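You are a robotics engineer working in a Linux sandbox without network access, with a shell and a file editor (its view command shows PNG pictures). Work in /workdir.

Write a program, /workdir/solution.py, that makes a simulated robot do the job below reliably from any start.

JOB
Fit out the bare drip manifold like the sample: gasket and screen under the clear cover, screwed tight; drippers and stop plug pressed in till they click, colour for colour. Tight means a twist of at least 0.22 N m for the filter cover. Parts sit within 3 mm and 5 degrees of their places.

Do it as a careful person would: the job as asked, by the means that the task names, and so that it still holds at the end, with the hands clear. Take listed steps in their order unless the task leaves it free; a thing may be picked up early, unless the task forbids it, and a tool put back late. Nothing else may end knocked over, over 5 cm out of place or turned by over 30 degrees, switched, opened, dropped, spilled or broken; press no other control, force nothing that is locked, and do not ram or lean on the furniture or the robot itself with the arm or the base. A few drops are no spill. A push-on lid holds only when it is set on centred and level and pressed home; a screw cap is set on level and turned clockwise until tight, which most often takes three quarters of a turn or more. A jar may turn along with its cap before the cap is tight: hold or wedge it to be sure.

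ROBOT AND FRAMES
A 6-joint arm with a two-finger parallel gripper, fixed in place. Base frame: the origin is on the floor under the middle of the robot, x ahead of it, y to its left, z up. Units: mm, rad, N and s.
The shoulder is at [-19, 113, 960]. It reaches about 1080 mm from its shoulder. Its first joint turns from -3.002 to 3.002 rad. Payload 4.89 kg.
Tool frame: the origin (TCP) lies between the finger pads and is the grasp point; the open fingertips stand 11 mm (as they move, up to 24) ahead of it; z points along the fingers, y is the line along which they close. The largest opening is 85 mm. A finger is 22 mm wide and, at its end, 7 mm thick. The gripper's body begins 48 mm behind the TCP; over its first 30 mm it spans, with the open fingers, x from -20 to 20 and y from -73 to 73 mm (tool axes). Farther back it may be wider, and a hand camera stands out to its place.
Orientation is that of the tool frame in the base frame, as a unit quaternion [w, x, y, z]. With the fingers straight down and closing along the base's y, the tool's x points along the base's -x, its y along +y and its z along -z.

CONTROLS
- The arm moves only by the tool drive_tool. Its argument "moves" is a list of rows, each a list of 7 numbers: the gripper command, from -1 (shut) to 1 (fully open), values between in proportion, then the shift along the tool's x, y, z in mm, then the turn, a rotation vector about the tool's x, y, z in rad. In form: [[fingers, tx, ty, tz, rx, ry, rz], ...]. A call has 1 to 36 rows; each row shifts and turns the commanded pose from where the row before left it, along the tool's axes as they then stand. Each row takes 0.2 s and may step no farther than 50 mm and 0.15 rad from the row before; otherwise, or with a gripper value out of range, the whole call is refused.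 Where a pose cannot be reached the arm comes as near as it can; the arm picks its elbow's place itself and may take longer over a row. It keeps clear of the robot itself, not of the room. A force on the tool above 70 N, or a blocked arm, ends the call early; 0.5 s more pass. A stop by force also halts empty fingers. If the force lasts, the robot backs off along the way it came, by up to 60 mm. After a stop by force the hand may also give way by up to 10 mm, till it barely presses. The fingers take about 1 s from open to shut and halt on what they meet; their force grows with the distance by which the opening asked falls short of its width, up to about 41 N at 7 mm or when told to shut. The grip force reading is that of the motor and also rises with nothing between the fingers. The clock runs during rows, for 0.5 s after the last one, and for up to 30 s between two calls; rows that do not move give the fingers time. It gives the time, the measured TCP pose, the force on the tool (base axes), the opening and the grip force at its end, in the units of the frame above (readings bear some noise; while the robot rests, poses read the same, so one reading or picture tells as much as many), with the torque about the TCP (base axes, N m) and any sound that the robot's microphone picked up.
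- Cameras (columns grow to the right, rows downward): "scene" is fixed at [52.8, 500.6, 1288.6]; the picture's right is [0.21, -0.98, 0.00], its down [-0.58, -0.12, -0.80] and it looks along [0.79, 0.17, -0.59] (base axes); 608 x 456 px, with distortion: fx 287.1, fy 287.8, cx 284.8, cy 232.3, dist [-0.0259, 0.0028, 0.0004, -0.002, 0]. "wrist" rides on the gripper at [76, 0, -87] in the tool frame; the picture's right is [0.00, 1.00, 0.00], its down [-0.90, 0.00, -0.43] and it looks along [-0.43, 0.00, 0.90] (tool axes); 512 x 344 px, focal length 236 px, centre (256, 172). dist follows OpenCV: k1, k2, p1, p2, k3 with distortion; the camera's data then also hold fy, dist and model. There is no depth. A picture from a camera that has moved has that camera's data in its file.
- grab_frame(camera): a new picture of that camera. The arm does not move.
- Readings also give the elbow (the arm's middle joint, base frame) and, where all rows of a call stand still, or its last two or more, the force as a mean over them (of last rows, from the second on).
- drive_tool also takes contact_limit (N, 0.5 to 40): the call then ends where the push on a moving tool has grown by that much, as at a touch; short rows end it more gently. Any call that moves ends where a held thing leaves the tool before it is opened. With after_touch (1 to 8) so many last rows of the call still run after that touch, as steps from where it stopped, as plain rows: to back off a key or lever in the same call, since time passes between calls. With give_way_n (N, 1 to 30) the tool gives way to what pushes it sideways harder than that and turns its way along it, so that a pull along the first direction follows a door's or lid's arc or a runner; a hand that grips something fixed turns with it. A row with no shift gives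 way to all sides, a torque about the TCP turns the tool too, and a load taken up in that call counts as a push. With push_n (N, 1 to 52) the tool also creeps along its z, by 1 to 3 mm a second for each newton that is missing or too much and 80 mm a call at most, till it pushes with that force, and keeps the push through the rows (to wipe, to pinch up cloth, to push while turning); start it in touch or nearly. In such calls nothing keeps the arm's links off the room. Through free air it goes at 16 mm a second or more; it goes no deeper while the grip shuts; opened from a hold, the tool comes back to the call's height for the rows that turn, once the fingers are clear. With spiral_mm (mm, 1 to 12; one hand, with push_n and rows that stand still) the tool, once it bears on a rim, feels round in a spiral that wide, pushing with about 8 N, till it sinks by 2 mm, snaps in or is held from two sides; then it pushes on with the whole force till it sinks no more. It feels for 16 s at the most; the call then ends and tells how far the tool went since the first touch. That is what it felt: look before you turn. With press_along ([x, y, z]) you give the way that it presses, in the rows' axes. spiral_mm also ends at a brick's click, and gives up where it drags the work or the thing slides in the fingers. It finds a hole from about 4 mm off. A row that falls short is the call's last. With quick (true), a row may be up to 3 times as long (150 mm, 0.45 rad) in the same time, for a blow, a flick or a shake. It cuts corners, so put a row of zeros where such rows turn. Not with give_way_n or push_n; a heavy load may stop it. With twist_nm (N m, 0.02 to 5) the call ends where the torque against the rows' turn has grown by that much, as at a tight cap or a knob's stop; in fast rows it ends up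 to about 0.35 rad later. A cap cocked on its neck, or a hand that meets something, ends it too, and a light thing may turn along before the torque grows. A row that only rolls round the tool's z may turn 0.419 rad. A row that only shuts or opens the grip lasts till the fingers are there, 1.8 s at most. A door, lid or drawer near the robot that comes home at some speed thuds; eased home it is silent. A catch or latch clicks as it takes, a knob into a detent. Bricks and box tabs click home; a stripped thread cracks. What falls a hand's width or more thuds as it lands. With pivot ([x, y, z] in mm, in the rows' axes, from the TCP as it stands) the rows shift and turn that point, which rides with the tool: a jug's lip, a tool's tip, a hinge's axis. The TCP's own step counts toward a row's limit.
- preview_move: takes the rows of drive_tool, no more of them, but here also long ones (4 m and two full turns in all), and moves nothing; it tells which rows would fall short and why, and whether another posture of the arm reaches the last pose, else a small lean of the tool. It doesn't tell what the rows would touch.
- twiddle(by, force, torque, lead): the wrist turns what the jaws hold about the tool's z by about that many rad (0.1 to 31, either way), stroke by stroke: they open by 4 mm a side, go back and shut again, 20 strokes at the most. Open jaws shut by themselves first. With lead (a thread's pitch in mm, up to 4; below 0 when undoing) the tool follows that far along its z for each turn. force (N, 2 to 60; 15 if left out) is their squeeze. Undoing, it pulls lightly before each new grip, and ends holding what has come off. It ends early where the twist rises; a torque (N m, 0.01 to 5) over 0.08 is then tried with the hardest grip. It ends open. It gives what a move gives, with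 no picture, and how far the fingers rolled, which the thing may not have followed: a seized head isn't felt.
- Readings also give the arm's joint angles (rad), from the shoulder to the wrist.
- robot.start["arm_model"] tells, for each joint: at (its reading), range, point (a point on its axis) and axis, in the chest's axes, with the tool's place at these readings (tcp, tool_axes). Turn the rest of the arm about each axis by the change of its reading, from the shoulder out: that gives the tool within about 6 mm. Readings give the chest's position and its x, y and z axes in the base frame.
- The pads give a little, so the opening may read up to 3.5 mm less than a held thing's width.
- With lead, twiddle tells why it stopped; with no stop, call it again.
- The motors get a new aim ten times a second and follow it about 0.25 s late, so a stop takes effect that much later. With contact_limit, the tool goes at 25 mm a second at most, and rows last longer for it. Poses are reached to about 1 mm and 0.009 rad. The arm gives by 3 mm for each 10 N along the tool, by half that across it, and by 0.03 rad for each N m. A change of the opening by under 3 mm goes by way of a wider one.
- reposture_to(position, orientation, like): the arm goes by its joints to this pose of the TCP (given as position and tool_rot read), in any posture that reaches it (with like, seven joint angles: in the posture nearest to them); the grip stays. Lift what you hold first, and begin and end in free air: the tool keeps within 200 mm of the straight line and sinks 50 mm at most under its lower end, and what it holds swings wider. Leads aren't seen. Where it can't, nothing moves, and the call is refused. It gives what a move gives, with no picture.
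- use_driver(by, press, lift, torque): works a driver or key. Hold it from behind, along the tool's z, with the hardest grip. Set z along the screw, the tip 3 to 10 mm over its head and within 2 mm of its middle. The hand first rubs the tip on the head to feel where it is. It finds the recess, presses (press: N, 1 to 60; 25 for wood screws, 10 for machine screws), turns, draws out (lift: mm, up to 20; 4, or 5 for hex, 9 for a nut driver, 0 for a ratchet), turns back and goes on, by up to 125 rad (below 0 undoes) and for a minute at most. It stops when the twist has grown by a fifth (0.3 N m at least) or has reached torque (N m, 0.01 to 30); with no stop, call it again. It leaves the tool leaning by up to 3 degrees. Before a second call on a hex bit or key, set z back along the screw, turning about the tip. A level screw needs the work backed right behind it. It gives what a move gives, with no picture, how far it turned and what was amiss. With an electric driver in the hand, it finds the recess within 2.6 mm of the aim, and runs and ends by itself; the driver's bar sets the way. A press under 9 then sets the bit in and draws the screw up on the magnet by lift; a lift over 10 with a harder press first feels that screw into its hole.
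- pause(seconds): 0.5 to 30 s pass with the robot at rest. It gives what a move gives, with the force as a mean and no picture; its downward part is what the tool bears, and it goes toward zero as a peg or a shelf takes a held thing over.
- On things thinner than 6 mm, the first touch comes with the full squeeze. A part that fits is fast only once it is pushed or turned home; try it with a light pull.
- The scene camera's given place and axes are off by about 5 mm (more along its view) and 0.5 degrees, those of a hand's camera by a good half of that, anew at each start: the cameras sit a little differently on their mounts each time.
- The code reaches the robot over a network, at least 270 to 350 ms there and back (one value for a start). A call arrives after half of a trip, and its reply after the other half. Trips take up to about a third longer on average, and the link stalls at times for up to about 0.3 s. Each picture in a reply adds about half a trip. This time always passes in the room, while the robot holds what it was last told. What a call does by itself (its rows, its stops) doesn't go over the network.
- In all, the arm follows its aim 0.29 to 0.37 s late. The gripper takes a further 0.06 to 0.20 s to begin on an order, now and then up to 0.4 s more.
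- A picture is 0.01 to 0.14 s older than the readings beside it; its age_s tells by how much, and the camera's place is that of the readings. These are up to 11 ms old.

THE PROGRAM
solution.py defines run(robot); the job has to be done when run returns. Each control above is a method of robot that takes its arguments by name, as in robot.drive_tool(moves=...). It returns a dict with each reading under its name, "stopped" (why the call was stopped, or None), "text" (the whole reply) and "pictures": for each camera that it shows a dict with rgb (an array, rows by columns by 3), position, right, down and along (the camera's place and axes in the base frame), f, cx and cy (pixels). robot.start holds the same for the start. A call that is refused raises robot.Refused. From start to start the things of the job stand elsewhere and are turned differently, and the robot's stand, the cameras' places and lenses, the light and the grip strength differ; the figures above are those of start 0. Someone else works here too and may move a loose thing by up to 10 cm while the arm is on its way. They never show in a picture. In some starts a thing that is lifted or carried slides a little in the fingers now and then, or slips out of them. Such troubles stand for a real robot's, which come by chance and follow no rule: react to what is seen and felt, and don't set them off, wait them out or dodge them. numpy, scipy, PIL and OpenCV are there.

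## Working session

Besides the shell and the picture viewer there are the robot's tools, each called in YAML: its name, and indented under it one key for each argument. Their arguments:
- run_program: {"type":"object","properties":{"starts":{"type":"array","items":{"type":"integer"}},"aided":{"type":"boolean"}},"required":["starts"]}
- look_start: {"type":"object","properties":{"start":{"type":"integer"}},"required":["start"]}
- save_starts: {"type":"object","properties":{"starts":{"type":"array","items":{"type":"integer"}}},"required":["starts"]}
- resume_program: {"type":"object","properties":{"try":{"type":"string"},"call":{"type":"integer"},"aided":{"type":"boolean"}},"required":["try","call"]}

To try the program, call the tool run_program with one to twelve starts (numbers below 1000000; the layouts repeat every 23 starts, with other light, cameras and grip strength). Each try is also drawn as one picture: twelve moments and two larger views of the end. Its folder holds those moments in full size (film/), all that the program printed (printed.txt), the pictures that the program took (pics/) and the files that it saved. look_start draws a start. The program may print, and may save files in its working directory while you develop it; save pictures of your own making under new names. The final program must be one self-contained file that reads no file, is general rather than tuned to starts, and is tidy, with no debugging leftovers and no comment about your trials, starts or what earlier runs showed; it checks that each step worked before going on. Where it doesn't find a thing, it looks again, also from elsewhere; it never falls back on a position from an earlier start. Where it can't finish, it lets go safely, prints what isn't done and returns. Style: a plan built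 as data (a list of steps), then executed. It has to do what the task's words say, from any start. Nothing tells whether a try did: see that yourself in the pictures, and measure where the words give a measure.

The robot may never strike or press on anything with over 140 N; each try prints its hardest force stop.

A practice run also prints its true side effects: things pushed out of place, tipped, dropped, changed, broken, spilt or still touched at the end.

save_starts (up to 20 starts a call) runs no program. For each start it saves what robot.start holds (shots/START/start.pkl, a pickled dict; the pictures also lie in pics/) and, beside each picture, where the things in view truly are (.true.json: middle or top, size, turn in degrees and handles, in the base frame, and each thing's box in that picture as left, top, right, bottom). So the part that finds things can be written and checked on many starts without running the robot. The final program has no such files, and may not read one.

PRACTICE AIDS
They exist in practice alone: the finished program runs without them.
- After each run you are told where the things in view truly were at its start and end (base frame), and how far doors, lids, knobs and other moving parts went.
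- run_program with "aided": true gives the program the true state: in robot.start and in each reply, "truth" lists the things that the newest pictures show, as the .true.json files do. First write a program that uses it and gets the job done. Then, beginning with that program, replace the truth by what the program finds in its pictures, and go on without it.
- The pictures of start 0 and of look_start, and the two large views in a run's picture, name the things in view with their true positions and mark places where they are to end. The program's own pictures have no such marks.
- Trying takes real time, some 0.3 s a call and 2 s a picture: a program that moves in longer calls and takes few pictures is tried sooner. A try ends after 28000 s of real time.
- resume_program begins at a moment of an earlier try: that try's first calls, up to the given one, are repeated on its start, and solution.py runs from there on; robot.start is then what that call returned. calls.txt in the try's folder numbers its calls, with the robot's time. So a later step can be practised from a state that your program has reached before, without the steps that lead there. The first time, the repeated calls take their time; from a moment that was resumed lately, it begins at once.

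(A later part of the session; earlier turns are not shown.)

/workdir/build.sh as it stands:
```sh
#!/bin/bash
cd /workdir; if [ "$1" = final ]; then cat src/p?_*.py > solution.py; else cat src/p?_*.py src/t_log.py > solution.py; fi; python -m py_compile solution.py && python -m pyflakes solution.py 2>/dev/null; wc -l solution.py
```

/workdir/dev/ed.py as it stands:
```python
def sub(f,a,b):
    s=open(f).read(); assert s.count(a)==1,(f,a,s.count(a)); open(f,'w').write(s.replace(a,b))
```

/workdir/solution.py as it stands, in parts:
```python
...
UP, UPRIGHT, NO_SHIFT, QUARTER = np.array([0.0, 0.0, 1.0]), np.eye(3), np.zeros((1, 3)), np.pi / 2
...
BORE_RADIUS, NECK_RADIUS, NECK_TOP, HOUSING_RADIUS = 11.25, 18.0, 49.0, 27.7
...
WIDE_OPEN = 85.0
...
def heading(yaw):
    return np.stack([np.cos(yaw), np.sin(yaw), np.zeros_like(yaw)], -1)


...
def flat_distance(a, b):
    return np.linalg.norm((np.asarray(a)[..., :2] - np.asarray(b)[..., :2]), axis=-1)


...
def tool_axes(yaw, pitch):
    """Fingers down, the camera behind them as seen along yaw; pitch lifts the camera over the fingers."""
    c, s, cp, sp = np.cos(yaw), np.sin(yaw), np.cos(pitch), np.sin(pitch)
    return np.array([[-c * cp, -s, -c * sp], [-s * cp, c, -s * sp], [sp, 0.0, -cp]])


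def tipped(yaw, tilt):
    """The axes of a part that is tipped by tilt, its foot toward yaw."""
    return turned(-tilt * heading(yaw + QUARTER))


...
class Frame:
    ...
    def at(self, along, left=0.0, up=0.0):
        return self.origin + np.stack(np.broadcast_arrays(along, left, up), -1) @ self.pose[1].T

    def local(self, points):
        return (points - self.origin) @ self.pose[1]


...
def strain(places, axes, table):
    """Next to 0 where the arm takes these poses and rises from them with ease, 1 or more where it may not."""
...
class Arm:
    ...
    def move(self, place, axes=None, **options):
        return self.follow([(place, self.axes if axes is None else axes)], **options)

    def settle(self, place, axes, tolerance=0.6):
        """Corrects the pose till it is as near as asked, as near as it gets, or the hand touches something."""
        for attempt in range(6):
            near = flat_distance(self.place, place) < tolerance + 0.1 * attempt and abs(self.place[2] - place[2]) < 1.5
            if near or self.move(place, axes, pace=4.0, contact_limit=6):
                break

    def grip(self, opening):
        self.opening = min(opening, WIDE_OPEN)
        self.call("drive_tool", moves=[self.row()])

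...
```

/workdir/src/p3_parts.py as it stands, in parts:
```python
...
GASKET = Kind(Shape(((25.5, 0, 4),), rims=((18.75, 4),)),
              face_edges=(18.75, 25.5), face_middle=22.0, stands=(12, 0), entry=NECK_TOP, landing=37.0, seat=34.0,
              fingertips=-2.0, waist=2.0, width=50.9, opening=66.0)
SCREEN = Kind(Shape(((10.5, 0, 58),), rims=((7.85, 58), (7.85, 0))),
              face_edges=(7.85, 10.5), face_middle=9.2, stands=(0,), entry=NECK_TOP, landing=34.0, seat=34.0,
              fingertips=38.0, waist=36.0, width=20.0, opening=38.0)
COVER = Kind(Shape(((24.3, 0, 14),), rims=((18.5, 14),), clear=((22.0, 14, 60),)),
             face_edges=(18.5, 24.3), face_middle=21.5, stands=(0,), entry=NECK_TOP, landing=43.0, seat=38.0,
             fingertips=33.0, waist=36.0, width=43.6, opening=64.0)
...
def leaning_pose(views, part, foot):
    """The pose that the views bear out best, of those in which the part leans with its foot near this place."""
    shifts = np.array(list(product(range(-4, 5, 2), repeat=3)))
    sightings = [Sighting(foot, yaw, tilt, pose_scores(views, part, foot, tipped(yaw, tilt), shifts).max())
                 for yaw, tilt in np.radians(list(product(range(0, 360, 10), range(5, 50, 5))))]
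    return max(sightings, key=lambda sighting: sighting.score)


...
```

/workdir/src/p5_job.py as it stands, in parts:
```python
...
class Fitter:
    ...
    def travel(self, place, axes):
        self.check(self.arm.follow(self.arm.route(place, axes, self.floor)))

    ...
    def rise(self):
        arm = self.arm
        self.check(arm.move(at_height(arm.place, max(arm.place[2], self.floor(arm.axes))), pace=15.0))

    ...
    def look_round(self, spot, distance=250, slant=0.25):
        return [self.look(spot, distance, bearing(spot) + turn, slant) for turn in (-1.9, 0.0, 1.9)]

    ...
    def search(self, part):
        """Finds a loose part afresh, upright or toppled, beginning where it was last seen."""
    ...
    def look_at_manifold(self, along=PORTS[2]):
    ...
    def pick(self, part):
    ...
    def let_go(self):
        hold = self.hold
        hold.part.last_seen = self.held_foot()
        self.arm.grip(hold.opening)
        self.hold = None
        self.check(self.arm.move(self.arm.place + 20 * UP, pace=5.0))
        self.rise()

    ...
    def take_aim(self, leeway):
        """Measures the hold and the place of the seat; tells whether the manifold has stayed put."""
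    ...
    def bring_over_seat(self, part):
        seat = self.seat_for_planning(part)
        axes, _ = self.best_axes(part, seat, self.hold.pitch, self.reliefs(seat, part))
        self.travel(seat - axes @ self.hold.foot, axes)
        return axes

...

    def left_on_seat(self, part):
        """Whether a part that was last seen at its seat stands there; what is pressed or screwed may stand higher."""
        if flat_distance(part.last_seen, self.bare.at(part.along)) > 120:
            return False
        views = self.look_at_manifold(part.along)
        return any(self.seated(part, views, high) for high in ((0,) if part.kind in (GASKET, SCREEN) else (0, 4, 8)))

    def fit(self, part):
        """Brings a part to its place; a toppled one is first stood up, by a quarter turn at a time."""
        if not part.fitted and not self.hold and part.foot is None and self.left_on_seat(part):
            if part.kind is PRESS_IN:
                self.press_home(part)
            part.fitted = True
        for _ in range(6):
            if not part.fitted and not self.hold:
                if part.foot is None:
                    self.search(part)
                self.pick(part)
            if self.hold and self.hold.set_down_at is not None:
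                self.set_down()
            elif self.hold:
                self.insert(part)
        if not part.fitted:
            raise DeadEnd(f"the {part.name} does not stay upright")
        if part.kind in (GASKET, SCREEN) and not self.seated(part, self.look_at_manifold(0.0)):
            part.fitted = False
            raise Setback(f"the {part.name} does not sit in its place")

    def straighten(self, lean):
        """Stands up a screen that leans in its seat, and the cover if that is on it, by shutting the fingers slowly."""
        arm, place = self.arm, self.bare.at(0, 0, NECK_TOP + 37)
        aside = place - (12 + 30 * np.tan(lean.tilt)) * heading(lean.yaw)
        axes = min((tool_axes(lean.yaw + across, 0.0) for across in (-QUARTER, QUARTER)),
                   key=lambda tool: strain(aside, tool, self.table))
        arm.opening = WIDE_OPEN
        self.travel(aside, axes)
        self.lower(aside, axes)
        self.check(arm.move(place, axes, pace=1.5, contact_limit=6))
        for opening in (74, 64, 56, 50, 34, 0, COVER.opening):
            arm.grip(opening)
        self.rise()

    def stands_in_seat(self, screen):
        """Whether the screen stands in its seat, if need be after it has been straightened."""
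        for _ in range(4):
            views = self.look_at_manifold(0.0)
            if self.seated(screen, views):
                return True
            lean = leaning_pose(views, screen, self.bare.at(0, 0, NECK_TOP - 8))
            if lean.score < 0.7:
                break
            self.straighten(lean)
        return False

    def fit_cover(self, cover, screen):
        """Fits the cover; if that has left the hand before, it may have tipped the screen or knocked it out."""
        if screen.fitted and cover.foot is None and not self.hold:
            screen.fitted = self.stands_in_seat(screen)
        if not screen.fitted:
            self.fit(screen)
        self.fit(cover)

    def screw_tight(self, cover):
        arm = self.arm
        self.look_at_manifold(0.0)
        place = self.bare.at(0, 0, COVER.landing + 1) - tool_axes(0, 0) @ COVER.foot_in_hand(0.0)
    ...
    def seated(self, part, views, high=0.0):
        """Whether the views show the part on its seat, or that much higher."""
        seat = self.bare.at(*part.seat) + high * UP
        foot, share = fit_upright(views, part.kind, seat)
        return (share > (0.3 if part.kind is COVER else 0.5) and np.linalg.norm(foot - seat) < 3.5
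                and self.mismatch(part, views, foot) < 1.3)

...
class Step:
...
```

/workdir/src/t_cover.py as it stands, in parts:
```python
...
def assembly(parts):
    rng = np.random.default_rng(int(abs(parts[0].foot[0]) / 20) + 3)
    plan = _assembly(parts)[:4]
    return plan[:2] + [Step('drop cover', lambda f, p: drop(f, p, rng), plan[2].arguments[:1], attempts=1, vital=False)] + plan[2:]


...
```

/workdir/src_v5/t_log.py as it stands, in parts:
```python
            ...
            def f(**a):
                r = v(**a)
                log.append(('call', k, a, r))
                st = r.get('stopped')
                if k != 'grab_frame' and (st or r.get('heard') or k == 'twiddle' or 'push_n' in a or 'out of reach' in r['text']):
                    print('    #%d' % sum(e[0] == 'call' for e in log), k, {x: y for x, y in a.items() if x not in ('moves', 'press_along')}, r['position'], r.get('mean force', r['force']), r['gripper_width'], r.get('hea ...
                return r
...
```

run_program:
  starts: [34,43,47,38,40,41,42,44]
  aided: true

```text
start 34: the program ran to its end; ended at 1200 s after 382 calls; force stops 0; side effects: none; picture: runs/042_start34/film.png
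truly, at the start (base frame, mm): bare drip manifold middle [158.0, 837.0, 764.0], turned 45.0 degrees; gasket middle [39.0, 621.0, 754.0], turned -46.0 degrees; filter screen middle [139.0, 649.0, 769.0], turned -60.0 degrees; filter cover middle [-94.0, 743.0, 770.0], turned -45.0 degrees; dripper middle [229.0, 741.0, 758.0], turned -49.0 degrees; dripper middle [316.0, 858.0, 758.0], turned 136.0 degrees; stop plug middle [246.0, 817.0, 756.0], turned -45.0 degrees; dripper middle [119.0, 689.0, 762.0], turned -45.0 degrees; dripper middle [75.0, 671.0, 758.0], turned -51.0 degrees; dripper middle [221.0, 791.0, 762.0], turned -45.0 degrees; dripper middle [145.0, 715.0, 762.0], turned -45.0 degrees; gasket rest middle [39.0, 621.0, 746.0], turned 44.0 degrees; dripper holder middle [196.0, 766.0, 747.0], turned 45.0 degrees; sample drip manifold middle [60.0, 902.0, 789.0], turned 45.0 degrees; mouldy soil block middle [-92.0, 856.0, 761.0], turned -25.0 degrees
truly, at the end (base frame, mm): bare drip manifold middle [156.0, 835.0, 764.0], turned 46.0 degrees; gasket middle [94.0, 767.0, 776.0], turned -44.0 degrees; filter screen middle [95.0, 769.0, 803.0], turned 113.0 degrees; filter cover middle [95.0, 769.0, 808.0], turned -72.0 degrees; dripper middle [119.0, 689.0, 762.0], turned -45.0 degrees; dripper middle [75.0, 671.0, 758.0], turned -51.0 degrees; dripper middle [145.0, 715.0, 762.0], turned -45.0 degrees; sample drip manifold middle [60.0, 902.0, 789.0], turned 45.0 degrees; dripper holder middle [196.0, 766.0, 747.0], turned 45.0 degrees; gasket rest middle [39.0, 621.0, 746.0], turned 44.0 degrees; mouldy soil block middle [-92.0, 856.0, 761.0], turned -25.0 degrees; vermiculite cup middle [-121.0, 1011.0, 783.0], turned -45.0 degrees; plastic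 plant pot middle [-227.0, 919.0, 785.0], turned -45.0 degrees; seed dish middle [-22.0, 1138.0, 753.0], turned -45.0 degrees
setback: fit the screen: the screen does not sit in its place
DROP cover seat (array([17., 19., 71.]), 32)
STRAIGHTEN t30 s0.83
not fitted: the dripper of port 7
not fitted: the dripper of port 6
not fitted: the dripper of port 5
not fitted: the dripper of port 4
not fitted: the dripper of port 2
not fitted: the dripper of port 1
not fitted: the stop plug
the manifold is fitted out
t 1199.4 pics 88 cpu 454

start 43: the program ran to its end; ended at 539 s after 192 calls; force stops 0; side effects: none; picture: runs/042_start43/film.png
truly, at the start (base frame, mm): bare drip manifold middle [310.0, 722.0, 764.0], turned 45.0 degrees; gasket middle [223.0, 530.0, 754.0], turned -41.0 degrees; filter screen middle [52.0, 701.0, 769.0], turned 42.0 degrees; filter cover middle [136.0, 597.0, 770.0], turned 96.0 degrees; dripper middle [348.0, 655.0, 762.0], turned -46.0 degrees; dripper middle [472.0, 805.0, 758.0], turned -134.0 degrees; stop plug middle [501.0, 845.0, 752.0], turned 131.0 degrees; dripper middle [516.0, 799.0, 758.0], turned -53.0 degrees; dripper middle [322.0, 630.0, 762.0], turned -46.0 degrees; dripper middle [374.0, 680.0, 762.0], turned -46.0 degrees; dripper middle [297.0, 604.0, 762.0], turned -46.0 degrees; plastic plant pot middle [-49.0, 813.0, 785.0], turned -45.0 degrees
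truly, at the end (base frame, mm): bare drip manifold middle [311.0, 719.0, 764.0], turned 43.0 degrees; gasket middle [248.0, 655.0, 776.0], turned -43.0 degrees; filter screen middle [247.0, 656.0, 803.0], turned 34.0 degrees; filter cover middle [247.0, 656.0, 808.0], turned 67.0 degrees; dripper middle [348.0, 655.0, 762.0], turned -46.0 degrees; dripper middle [472.0, 805.0, 758.0], turned -134.0 degrees; stop plug middle [501.0, 845.0, 752.0], turned 131.0 degrees; dripper middle [516.0, 799.0, 758.0], turned -53.0 degrees; dripper middle [322.0, 630.0, 762.0], turned -46.0 degrees; dripper middle [297.0, 604.0, 762.0], turned -46.0 degrees; sample drip manifold middle [237.0, 795.0, 789.0], turned 45.0 degrees; dripper holder middle [348.0, 655.0, 747.0], turned 44.0 degrees; gasket rest middle [223.0, 530.0, 746.0], turned 49.0 degrees; mouldy soil block middle [85.0, 750.0, 761.0], turned -25.0 degrees; vermiculite cup middle [57.0, 905.0, 783.0], turned -45.0 degrees; plastic plant pot middle [-49.0, 813.0, 785.0], turned -45.0 degrees
setback: drop cover: the cover is not where it was
not fitted: the dripper of port 7
not fitted: the dripper of port 6
not fitted: the dripper of port 5
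not fitted: the dripper of port 4
not fitted: the dripper of port 2
not fitted: the dripper of port 1
not fitted: the stop plug
the manifold is fitted out
t 538.8 pics 47 cpu 89

start 47: the program ran to its end; ended at 503 s after 196 calls; force stops 0; side effects: none; picture: runs/042_start47/film.png
truly, at the start (base frame, mm): bare drip manifold middle [292.0, 770.0, 764.0], turned 48.0 degrees; gasket middle [182.0, 568.0, 754.0], turned -47.0 degrees; filter screen middle [114.0, 615.0, 769.0], turned 12.0 degrees; filter cover middle [63.0, 660.0, 770.0], turned -101.0 degrees; dripper middle [337.0, 695.0, 762.0], turned -45.0 degrees; dripper middle [452.0, 910.0, 758.0], turned 147.0 degrees; stop plug middle [388.0, 746.0, 756.0], turned -45.0 degrees; dripper middle [357.0, 656.0, 758.0], turned -85.0 degrees; dripper middle [312.0, 670.0, 762.0], turned -45.0 degrees; dripper middle [362.0, 721.0, 762.0], turned -45.0 degrees; dripper middle [254.0, 557.0, 758.0], turned -73.0 degrees; gasket rest middle [182.0, 568.0, 746.0], turned 43.0 degrees; dripper holder middle [337.0, 695.0, 747.0], turned 45.0 degrees
truly, at the end (base frame, mm): bare drip manifold middle [292.0, 770.0, 764.0], turned 47.0 degrees; gasket middle [234.0, 702.0, 776.0], turned -22.0 degrees; filter screen middle [234.0, 702.0, 803.0], turned -39.0 degrees; filter cover middle [234.0, 701.0, 808.0], turned -146.0 degrees; dripper middle [337.0, 695.0, 762.0], turned -45.0 degrees; dripper middle [312.0, 670.0, 762.0], turned -45.0 degrees; dripper middle [254.0, 557.0, 758.0], turned -73.0 degrees; sample drip manifold middle [201.0, 831.0, 789.0], turned 45.0 degrees; dripper holder middle [337.0, 695.0, 747.0], turned 45.0 degrees; gasket rest middle [182.0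, 568.0, 746.0], turned 43.0 degrees; mouldy soil block middle [49.0, 785.0, 761.0], turned -25.0 degrees; vermiculite cup middle [21.0, 940.0, 783.0], turned -45.0 degrees; plastic plant pot middle [-85.0, 848.0, 785.0], turned -45.0 degrees; seed dish middle [120.0, 1068.0, 753.0], turned -45.0 degrees
DROP cover seat (array([11.,  1., 74.]), 19)
STRAIGHTEN t10 s0.97
not fitted: the dripper of port 7
not fitted: the dripper of port 6
not fitted: the dripper of port 5
not fitted: the dripper of port 4
not fitted: the dripper of port 2
not fitted: the dripper of port 1
not fitted: the stop plug
the manifold is fitted out
t 503.2 pics 46 cpu 49

start 38: the program ran to its end; ended at 538 s after 203 calls; force stops 0; side effects: none; picture: runs/042_start38/film.png
truly, at the start (base frame, mm): bare drip manifold middle [275.0, 821.0, 764.0], turned 44.0 degrees; gasket middle [174.0, 648.0, 754.0], turned -42.0 degrees; filter screen middle [100.0, 660.0, 769.0], turned -138.0 degrees; filter cover middle [82.0, 723.0, 770.0], turned 57.0 degrees; dripper middle [337.0, 766.0, 762.0], turned -45.0 degrees; dripper middle [414.0, 842.0, 762.0], turned -45.0 degrees; stop plug middle [489.0, 897.0, 752.0], turned -37.0 degrees; dripper middle [302.0, 672.0, 758.0], turned 56.0 degrees; dripper middle [251.0, 637.0, 758.0], turned -49.0 degrees; dripper middle [363.0, 791.0, 762.0], turned -45.0 degrees; dripper middle [286.0, 715.0, 762.0], turned -45.0 degrees; gasket rest middle [174.0, 648.0, 746.0], turned 48.0 degrees; mouldy soil block middle [49.0, 856.0, 761.0], turned -25.0 degrees
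truly, at the end (base frame, mm): bare drip manifold middle [275.0, 821.0, 764.0], turned 44.0 degrees; gasket middle [211.0, 756.0, 776.0], turned -34.0 degrees; filter screen middle [211.0, 757.0, 803.0], turned -136.0 degrees; filter cover middle [211.0, 757.0, 808.0], turned 37.0 degrees; dripper middle [337.0, 766.0, 762.0], turned -45.0 degrees; dripper middle [414.0, 842.0, 762.0], turned -45.0 degrees; stop plug middle [489.0, 897.0, 752.0], turned -37.0 degrees; dripper middle [302.0, 672.0, 758.0], turned 56.0 degrees; dripper middle [251.0, 637.0, 758.0], turned -49.0 degrees; dripper middle [363.0, 791.0, 762.0], turned -45.0 degrees; dripper middle [286.0, 715.0, 762.0], turned -45.0 degrees; gasket rest middle [174.0, 648.0, 746.0], turned 48.0 degrees; sample drip manifold middle [202.0, 902.0, 789.0], turned 45.0 degrees; dripper holder middle [337.0, 766.0, 747.0], turned 45.0 degrees; mouldy soil block middle [49.0, 856.0, 761.0], turned -25.0 degrees; vermiculite cup middle [21.0, 1011.0, 783.0], turned -45.0 degrees
DROP cover seat (array([19., -1., 73.]), 24)
STRAIGHTEN t20 s0.92
not fitted: the dripper of port 7
not fitted: the dripper of port 6
not fitted: the dripper of port 5
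not fitted: the dripper of port 4
not fitted: the dripper of port 2
not fitted: the dripper of port 1
not fitted: the stop plug
the manifold is fitted out
t 538.1 pics 48 cpu 50

start 40: the program ran to its end; ended at 514 s after 202 calls; force stops 0; side effects: none; picture: runs/042_start40/film.png
truly, at the start (base frame, mm): bare drip manifold middle [386.0, -585.0, 764.0], turned -86.0 degrees; gasket middle [303.0, -379.0, 754.0], turned -174.0 degrees; filter screen middle [389.0, -428.0, 769.0], turned -121.0 degrees; filter cover middle [561.0, -346.0, 770.0], turned -154.0 degrees; dripper middle [303.0, -580.0, 762.0], turned 180.0 degrees; dripper middle [283.0, -763.0, 758.0], turned 42.0 degrees; stop plug middle [328.0, -823.0, 752.0], turned 16.0 degrees; dripper middle [303.0, -472.0, 762.0], turned 180.0 degrees; dripper middle [261.0, -518.0, 758.0], turned 88.0 degrees; dripper middle [303.0, -616.0, 762.0], turned 180.0 degrees; dripper middle [303.0, -508.0, 762.0], turned 180.0 degrees; mouldy soil block middle [570.0, -440.0, 761.0], turned -160.0 degrees; sample drip manifold middle [495.0, -580.0, 789.0], turned -90.0 degrees; gasket rest middle [303.0, -379.0, 746.0], turned -84.0 degrees; plastic plant pot middle [710.0, -390.0, 785.0], turned 180.0 degrees; dripper holder middle [303.0, -580.0, 747.0], turned -90.0 degrees
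truly, at the end (base frame, mm): bare drip manifold middle [385.0, -584.0, 764.0], turned -87.0 degrees; gasket middle [378.0, -494.0, 776.0], turned -174.0 degrees; filter screen middle [377.0, -495.0, 803.0], turned -119.0 degrees; filter cover middle [377.0, -495.0, 808.0], turned 179.0 degrees; dripper middle [303.0, -580.0, 762.0], turned 180.0 degrees; dripper middle [283.0, -763.0, 758.0], turned 42.0 degrees; stop plug middle [328.0, -823.0, 752.0], turned 16.0 degrees; dripper middle [303.0, -472.0, 762.0], turned 180.0 degrees; dripper middle [261.0, -518.0, 758.0], turned 88.0 degrees; dripper middle [303.0, -616.0, 762.0], turned 180.0 degrees; dripper middle [303.0, -508.0, 762.0], turned 180.0 degrees; sample drip manifold middle [495.0, -580.0, 789.0], turned -90.0 degrees; gasket rest middle [303.0, -379.0, 746.0], turned -84.0 degrees; dripper holder middle [303.0, -580.0, 747.0], turned -90.0 degrees; mouldy soil block middle [570.0, -440.0, 761.0], turned -160.0 degrees; vermiculite cup middle [700.0, -530.0, 783.0], turned 180.0 degrees
DROP cover seat (array([-12., -14.,  73.]), 23)
STRAIGHTEN t15 s0.84
not fitted: the dripper of port 7
not fitted: the dripper of port 6
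not fitted: the dripper of port 5
not fitted: the dripper of port 4
not fitted: the dripper of port 2
not fitted: the dripper of port 1
not fitted: the stop plug
the manifold is fitted out
t 514.1 pics 47 cpu 47

start 41: the program ran to its end; ended at 1820 s after 569 calls; force stops 0; side effects: none; picture: runs/042_start41/film.png
truly, at the start (base frame, mm): bare drip manifold middle [280.0, 687.0, 764.0], turned -1.0 degrees; gasket middle [93.0, 688.0, 754.0], turned -75.0 degrees; filter screen middle [61.0, 612.0, 769.0], turned -163.0 degrees; filter cover middle [110.0, 788.0, 770.0], turned 88.0 degrees; dripper middle [488.0, 703.0, 758.0], turned -137.0 degrees; dripper middle [489.0, 602.0, 758.0], turned 151.0 degrees; stop plug middle [350.0, 612.0, 756.0], turned -90.0 degrees; dripper middle [347.0, 568.0, 758.0], turned 22.0 degrees; dripper middle [449.0, 636.0, 758.0], turned 38.0 degrees; dripper middle [279.0, 562.0, 758.0], turned -24.0 degrees; dripper middle [127.0, 614.0, 758.0], turned 81.0 degrees; dripper holder middle [278.0, 612.0, 747.0], turned 0.0 degrees; gasket rest middle [93.0, 688.0, 746.0], turned 15.0 degrees; sample drip manifold middle [280.0, 795.0, 789.0], turned 0.0 degrees
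truly, at the end (base frame, mm): bare drip manifold middle [280.0, 687.0, 764.0], turned -1.0 degrees; gasket middle [189.0, 685.0, 776.0], turned -89.0 degrees; filter screen middle [118.0, 767.0, 773.0], turned 27.0 degrees; filter cover middle [123.0, 766.0, 770.0], turned -8.0 degrees; dripper middle [488.0, 703.0, 758.0], turned -137.0 degrees; dripper middle [489.0, 602.0, 758.0], turned 151.0 degrees; dripper middle [347.0, 568.0, 758.0], turned 22.0 degrees; dripper middle [449.0, 636.0, 758.0], turned 38.0 degrees; dripper middle [279.0, 562.0, 758.0], turned -24.0 degrees; dripper middle [127.0, 614.0, 758.0], turned 81.0 degrees; mouldy soil block middle [140.0, 870.0, 761.0], turned -70.0 degrees; gasket rest middle [93.0, 688.0, 746.0], turned 15.0 degrees; sample drip manifold middle [280.0, 795.0, 789.0], turned 0.0 degrees; dripper holder middle [278.0, 612.0, 747.0], turned 0.0 degrees; plastic plant pot middle [90.0, 1010.0, 785.0], turned -90.0 degrees; vermiculite cup middle [230.0, 1000.0, 783.0], turned -90.0 degrees
DROP cover seat (array([-68.,  79.,  30.]), 180)
setback: fit the cover: the fingers met something beside the screen
setback: fit the cover: the fingers met something beside the screen
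setback: fit the cover: the fingers met something beside the screen
setback: fit the cover: the fingers met something beside the screen
setback: fit the cover: the fingers met something beside the screen
setback: fit the cover: the fingers met something beside the screen
setback: fit the cover: the fingers met something beside the screen
setback: fit the cover: the fingers met something beside the screen
setback: fit the cover: the fingers met something beside the screen
setback: fit the cover: the fingers met something beside the screen
not done: fit the cover
not done: screw the cover tight
not fitted: the screen
not fitted: the cover
not fitted: the dripper of port 7
not fitted: the dripper of port 6
not fitted: the dripper of port 5
not fitted: the dripper of port 4
not fitted: the dripper of port 2
not fitted: the dripper of port 1
not fitted: the stop plug
t 1819.8 pics 153 cpu 1057

start 42: the program ran to its end; ended at 468 s after 179 calls; force stops 0; side effects: none; picture: runs/042_start42/film.png
truly, at the start (base frame, mm): bare drip manifold middle [323.0, 736.0, 764.0], turned 45.0 degrees; gasket middle [232.0, 538.0, 754.0], turned -36.0 degrees; filter screen middle [204.0, 617.0, 769.0], turned 25.0 degrees; filter cover middle [30.0, 664.0, 770.0], turned 78.0 degrees; dripper middle [343.0, 579.0, 758.0], turned -53.0 degrees; dripper middle [476.0, 903.0, 758.0], turned 31.0 degrees; stop plug middle [430.0, 856.0, 752.0], turned -160.0 degrees; dripper middle [292.0, 590.0, 762.0], turned -45.0 degrees; dripper middle [385.0, 619.0, 758.0], turned -112.0 degrees; dripper middle [513.0, 792.0, 758.0], turned -47.0 degrees; dripper middle [317.0, 616.0, 762.0], turned -45.0 degrees; gasket rest middle [232.0, 538.0, 746.0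], turned 54.0 degrees; dripper holder middle [368.0, 667.0, 747.0], turned 45.0 degrees; sample drip manifold middle [237.0, 795.0, 789.0], turned 45.0 degrees; mouldy soil block middle [85.0, 750.0, 761.0], turned -25.0 degrees
truly, at the end (base frame, mm): bare drip manifold middle [322.0, 735.0, 764.0], turned 45.0 degrees; gasket middle [260.0, 670.0, 776.0], turned -36.0 degrees; filter screen middle [261.0, 668.0, 803.0], turned 35.0 degrees; filter cover middle [260.0, 669.0, 808.0], turned 67.0 degrees; dripper middle [343.0, 579.0, 758.0], turned -53.0 degrees; dripper middle [292.0, 590.0, 762.0], turned -45.0 degrees; dripper middle [317.0, 616.0, 762.0], turned -45.0 degrees; sample drip manifold middle [237.0, 795.0, 789.0], turned 45.0 degrees; dripper holder middle [368.0, 667.0, 747.0], turned 45.0 degrees; gasket rest middle [232.0, 538.0, 746.0], turned 54.0 degrees; mouldy soil block middle [85.0, 750.0, 761.0], turned -25.0 degrees; vermiculite cup middle [57.0, 905.0, 783.0], turned -45.0 degrees; plastic plant pot middle [-49.0, 813.0, 785.0], turned -45.0 degrees; seed dish middle [156.0, 1032.0, 753.0], turned -45.0 degrees
DROP cover seat (array([-0., -0., 74.]), 0)
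not fitted: the dripper of port 7
not fitted: the dripper of port 6
not fitted: the dripper of port 5
not fitted: the dripper of port 4
not fitted: the dripper of port 2
not fitted: the dripper of port 1
not fitted: the stop plug
the manifold is fitted out
t 468.3 pics 44 cpu 39

start 44: the program ran to its end; ended at 1835 s after 501 calls; force stops 0; side effects: none; picture: runs/042_start44/film.png
truly, at the start (base frame, mm): bare drip manifold middle [280.0, 691.0, 764.0], turned 0.0 degrees; gasket middle [74.0, 627.0, 754.0], turned -90.0 degrees; filter screen middle [115.0, 689.0, 769.0], turned -75.0 degrees; filter cover middle [97.0, 770.0, 770.0], turned -123.0 degrees; dripper middle [511.0, 733.0, 758.0], turned -26.0 degrees; dripper middle [470.0, 704.0, 758.0], turned -90.0 degrees; stop plug middle [431.0, 719.0, 752.0], turned -8.0 degrees; dripper middle [135.0, 564.0, 758.0], turned -134.0 degrees; dripper middle [494.0, 633.0, 758.0], turned -129.0 degrees; dripper middle [313.0, 613.0, 762.0], turned -92.0 degrees; dripper middle [274.0, 567.0, 758.0], turned -100.0 degrees
truly, at the end (base frame, mm): bare drip manifold middle [280.0, 691.0, 764.0], turned 0.0 degrees; gasket middle [190.0, 687.0, 776.0], turned -97.0 degrees; filter screen middle [153.0, 737.0, 763.0], turned -169.0 degrees; filter cover middle [144.0, 748.0, 768.0], turned -144.0 degrees; dripper middle [135.0, 564.0, 758.0], turned -134.0 degrees; dripper middle [494.0, 633.0, 758.0], turned -129.0 degrees; mouldy soil block middle [140.0, 870.0, 761.0], turned -70.0 degrees; plastic plant pot middle [90.0, 1010.0, 785.0], turned -90.0 degrees; sample drip manifold middle [280.0, 795.0, 789.0], turned 0.0 degrees; gasket rest middle [74.0, 627.0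, 746.0], turned 0.0 degrees; vermiculite cup middle [230.0, 1000.0, 783.0], turned -90.0 degrees; dripper holder middle [277.0, 614.0, 747.0], turned -2.0 degrees; seed dish middle [390.0, 1020.0, 753.0], turned -90.0 degrees
DROP cover seat (array([-44.,  59.,  29.]), 105)
setback: fit the cover: the fingers met something beside the screen
setback: fit the cover: the fingers met something beside the screen
setback: fit the cover: the fingers met something beside the screen
setback: fit the cover: the fingers met something beside the screen
setback: fit the cover: the screen is nowhere to be seen
setback: fit the cover: the screen is nowhere to be seen
not done: fit the cover
not done: screw the cover tight
not fitted: the screen
not fitted: the cover
not fitted: the dripper of port 7
not fitted: the dripper of port 6
not fitted: the dripper of port 5
not fitted: the dripper of port 4
not fitted: the dripper of port 2
not fitted: the dripper of port 1
not fitted: the stop plug
t 1834.8 pics 145 cpu 1084
```

```bash
cd /workdir; ./build.sh final; mkdir -p src_v6; cp src/*.py src_v6/; cp solution.py src_v6/solution_final.txt; awk '/done: fit the gasket/,/done: fit the screen/' runs/042_start34/trace.txt | grep -v look_at_manifold | cut -c1-210 | head -40
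```

```text
1792 solution.py
done: fit the gasket
    pick part d(tool) [-0.08  0.12  0.  ] share 0.93 mis 0.29 w 38.0 pitch 0
    take_aim part d(tool) [ 0.4  -0.6  -0.01] share 0.64 mis 0.25 w 20.5 pitch -0
    take_aim part d(tool) [-0.43 -0.6   1.  ] share 0.66 mis 0.25 w 20.5 pitch -0
    take_aim part d(tool) [-0.09  0.17 -2.  ] share 0.47 mis 0.37 w 20.5 pitch -0
    take_aim manifold d(tool) [ 0.27  0.05 -0.  ] dyaw -0.08 share 0.73
    take_aim part d(tool) [-0.53  0.4  -0.  ] share 0.69 mis 0.24 w 20.5 pitch 0
    take_aim part d(tool) [-1.25  0.48  1.  ] share 0.78 mis 0.25 w 20.5 pitch 0
    take_aim part d(tool) [ 1.01  0.63 -2.  ] share 0.65 mis 0.23 w 20.5 pitch 0
    take_aim manifold d(tool) [-0.21  0.05 -0.  ] dyaw 0.04 share 0.72
    #97 drive_tool {'contact_limit': 4} [95.5, 771.4, 851.3] [-0.3, -0.1, 0.5] 20.5   stopped in row 5: the force on the tool changed by as much as was asked; th 
    #98 drive_tool {'push_n': 8, 'spiral_mm': 3} [94.7, 771.7, 846.8] [-0.05, -1.01, 7.63] 19.3    
    seated screen [-0.22 -0.26  1.42] share 0.45 mis 1.11
setback: fit the screen: the screen does not sit in its place
    seated screen [-0.94 -0.26 -0.73] share 0.39 mis 1.05
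    sightings screen [ 94. 771. 785.] (220, 290) [-53.8 877.8 752. ] y153 t44 s0.73 | [107.8 735.5 776. ] y323 t23 s0.64 | [ 90.1 744.7 836.3] y256 t137 s0.59 | [ 90.1 744.7 836.3] y256 t137 s0.59
    sightings screen [-20. 861. 791.] (93, 200) 
    sightings screen [ 91. 748. 826.] (93, 200) 
    sightings screen [ 99. 781. 797.] (93, 200) 
    sightings screen [ 67. 642. 740.] (220, 290) [ 89.4 746.3 832.1] y210 t136 s0.69 | [-48.  902.7 746.7] y123 t41 s0.65 | [ 90.5 744.6 838. ] y255 t136 s0.62
    sightings screen [122. 765. 793.] (93, 200) [ 71.5 754.2 783. ] y159 t22 s0.58
    PLAN screen [-23.  -4.  70.] t22 rad p0 ->0 [-13.47  -0.    54.51]
    #190 drive_tool {'contact_limit': 3} [84.1, 750.7, 839.5] [0.2, 1.3, 2.1] 28.8   stopped in row 3: the force on the tool changed by as much as was asked; th 
    #197 drive_tool {'contact_limit': 3} [0.9, 726.2, 809.5] [-0.3, -0.3, -0.2] 20.8   stopped in row 13: the force on the tool changed by as much as was asked; t 
    #198 drive_tool {'push_n': 2} [0.9, 725.9, 809.4] [-0.23, 0.51, 2.56] 20.8    
    sightings screen [  1. 715. 750.] (220, 290) [ 25.6 695.9 750.4] y323 t90 s0.82 | [-20.8 730.9 750.5] y140 t90 s0.79
    sightings screen [-18. 728. 750.] (93, 200) [-21.2 730.8 750.5] y141 t90 s0.83 | [ 22.9 693.2 750.5] y319 t90 s0.79 | [ 22.9 693.2 750.5] y319 t90 s0.79
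    PLAN screen [-106.   27.   10.] t90 rad p-30 ->0 [-31.18  -0.    38.43]
    #233 drive_tool {'contact_limit': 3} [16.3, 720.2, 792.8] [-0.8, 0.3, -0.5] 19.4   stopped in row 13: the force on the tool changed by as much as was asked; t 
    #234 drive_tool {'push_n': 2} [16.2, 719.7, 792.8] [-0.36, -0.66, 1.26] 19.4    
    sightings screen [  1. 716. 748.] (220, 290) [  2.5 716.9 740. ] y0 t0 s1.28 | [  2.6 716.8 740. ] y0 t0 s1.24 | [  2.6 716.8 740. ] y0 t0 s1.24
    sightings screen [  3. 717. 794.] (93, 200) [  2.6 717.  740.4] y0 t0 s1.18 | [  2.6 717.  740. ] y0 t0 s1.12 | [  2.6 717.  740. ] y0 t0 s1.12
    pick part d(tool) [0.17 0.07 0.  ] share 0.91 mis 0.28 w 37.9 pitch -0
    take_aim part d(tool) [-0.73  0.01  0.  ] share 0.73 mis 0.24 w 19.1 pitch 0
    take_aim part d(tool) [-1.49  0.23  1.  ] share 0.79 mis 0.25 w 19.1 pitch 0
    take_aim part d(tool) [ 0.77 -0.2  -2.  ] share 0.66 mis 0.23 w 19.1 pitch 0
    take_aim manifold d(tool) [ 0.35 -0.55  0.  ] dyaw 0.12 share 0.75
    take_aim part d(tool) [ 0.03 -0.12 -0.  ] share 0.78 mis 0.22 w 19.1 pitch 0
    take_aim part d(tool) [-0.57 -0.02  1.  ] share 0.74 mis 0.23 w 19.1 pitch 0
    take_aim part d(tool) [ 0.76 -0.18 -2.  ] share 0.49 mis 0.27 w 19.1 pitch 0
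```

```bash
cd /workdir; cat > /tmp/ed4.py <<'E'
exec(open('dev/ed.py').read())
s=open('src/p5_job.py').read()
a=s.index('    def straighten(self, lean):'); b=s.index('    def fit_cover(')
s=s[:a]+s[b:]
a=s.index('    def left_on_seat('); b=s.index('    def fit(self, part):')
s=s[:a]+'''    def straighten(self, lean):
        """Stands up a screen that leans in its seat, and the cover if that is on it, by shutting the fingers slowly."""
        arm, place = self.arm, self.bare.at(0, 0, NECK_TOP + 37)
        aside = place - (12 + 30 * np.tan(lean.tilt)) * heading(lean.yaw)
        axes = min((tool_axes(lean.yaw + across, 0.0) for across in (-QUARTER, QUARTER)),
                   key=lambda tool: strain(aside, tool, self.table))
        arm.opening = WIDE_OPEN
        self.travel(aside, axes)
        touched = arm.move(aside, axes, pace=5.0, contact_limit=6) or arm.move(place, axes, pace=1.5, contact_limit=6)
        if not touched:
            arm.settle(place, axes)
            for opening in (74, 64, 56, 50, 36, 26, 0, COVER.opening):
                arm.grip(opening)
        self.rise()

    def sits_in_place(self, part):
        """Whether the gasket or the screen sits in its place; a screen that leans there is straightened first."""
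        for tries_left in (3, 2, 1, 0):
            views = self.look_at_manifold(0.0)
            if self.seated(part, views):
                return True
            lean = tries_left and part.kind is SCREEN and leaning_pose(views, part, self.bare.at(0, 0, NECK_TOP - 8))
            if not lean:
                break
            self.straighten(lean)
        return False

    def left_on_seat(self, part):
        """Whether a part that was last seen at its seat stands there; what is pressed or screwed may stand higher."""
        if flat_distance(part.last_seen, self.bare.at(part.along)) > 120:
            return False
        if part.kind in (GASKET, SCREEN):
            return self.sits_in_place(part)
        views = self.look_at_manifold(part.along)
        return any(self.seated(part, views, high) for high in (0, 4, 8))

'''+s[b:]
s=s.replace('not self.seated(part, self.look_at_manifold(0.0)):\n            part.fitted = False','not self.sits_in_place(part):\n            part.fitted = False').replace('self.stands_in_seat(screen)','self.sits_in_place(screen)')
open('src/p5_job.py','w').write(s)
sub('src/p3_parts.py','''"""The pose that the views bear out best, of those in which the part leans with its foot near this place."""''','''"""How the part leans with its foot near this place; None if the views do not show it so."""''')
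sub('src/p3_parts.py','''range(5, 50, 5))))]
    return max(sightings, key=lambda sighting: sighting.score)''','''range(5, 50, 5))))]
    best = max(sightings, key=lambda sighting: sighting.score)
    return best if best.score > 0.7 else None''')
s=open('src/t_cover.py').read()
s=s.replace('''    return plan[:2] + [Step('drop cover',''','''    return plan[:1] + [Step('cock screen', lambda f, p: cock(f, p, rng), plan[1].arguments, attempts=2, vital=False)] + plan[1:2] + [Step('drop cover',''')
s+='''

def cock(f, part, rng):
    if part.foot is None: f.search(part)
    f.pick(part)
    arm = f.arm
    axes = f.bring_over_seat(part)
    f.take_aim(0.0)
    yaw = rng.uniform(0, 6.28)
    axes = tipped(yaw, rng.uniform(0.22, 0.4)) @ axes
    place = f.bare.at(0, 0, NECK_TOP - 5) + 1.0 * heading(yaw) - axes @ f.hold.foot
    arm.move(place + 25 * UP, axes, pace=10.)
    arm.settle(place + 14 * UP, axes)
    arm.move(place, axes, pace=1.0, contact_limit=2)
    f.let_go()
    T = [t for v in f.look_round(f.bare.at(0, 0, 40), 260) for t in v.truth if t['name'] == 'filter screen']
    print('COCK', T and (np.round(f.bare.local(np.array(T[-1]['centre']))), T[-1]['tilt']))
'''
open('src/t_cock.py','w').write(s)
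E
python /tmp/ed4.py; ./build.sh final; python dev/names.py solution.py; awk 'length>120' solution.py; grep -n "sits_in_place\|stands_in_seat" solution.py; cat src/p?_*.py src/t_cock.py src/t_log.py > solution.py; python -m py_compile solution.py
```

```text
1796 solution.py
undefined set()
unused ['_eye']
attrs set()
long []
1608:    def sits_in_place(self, part):
1625:            return self.sits_in_place(part)
1646:        if part.kind in (GASKET, SCREEN) and not self.sits_in_place(part):
1653:            screen.fitted = self.sits_in_place(screen)
```

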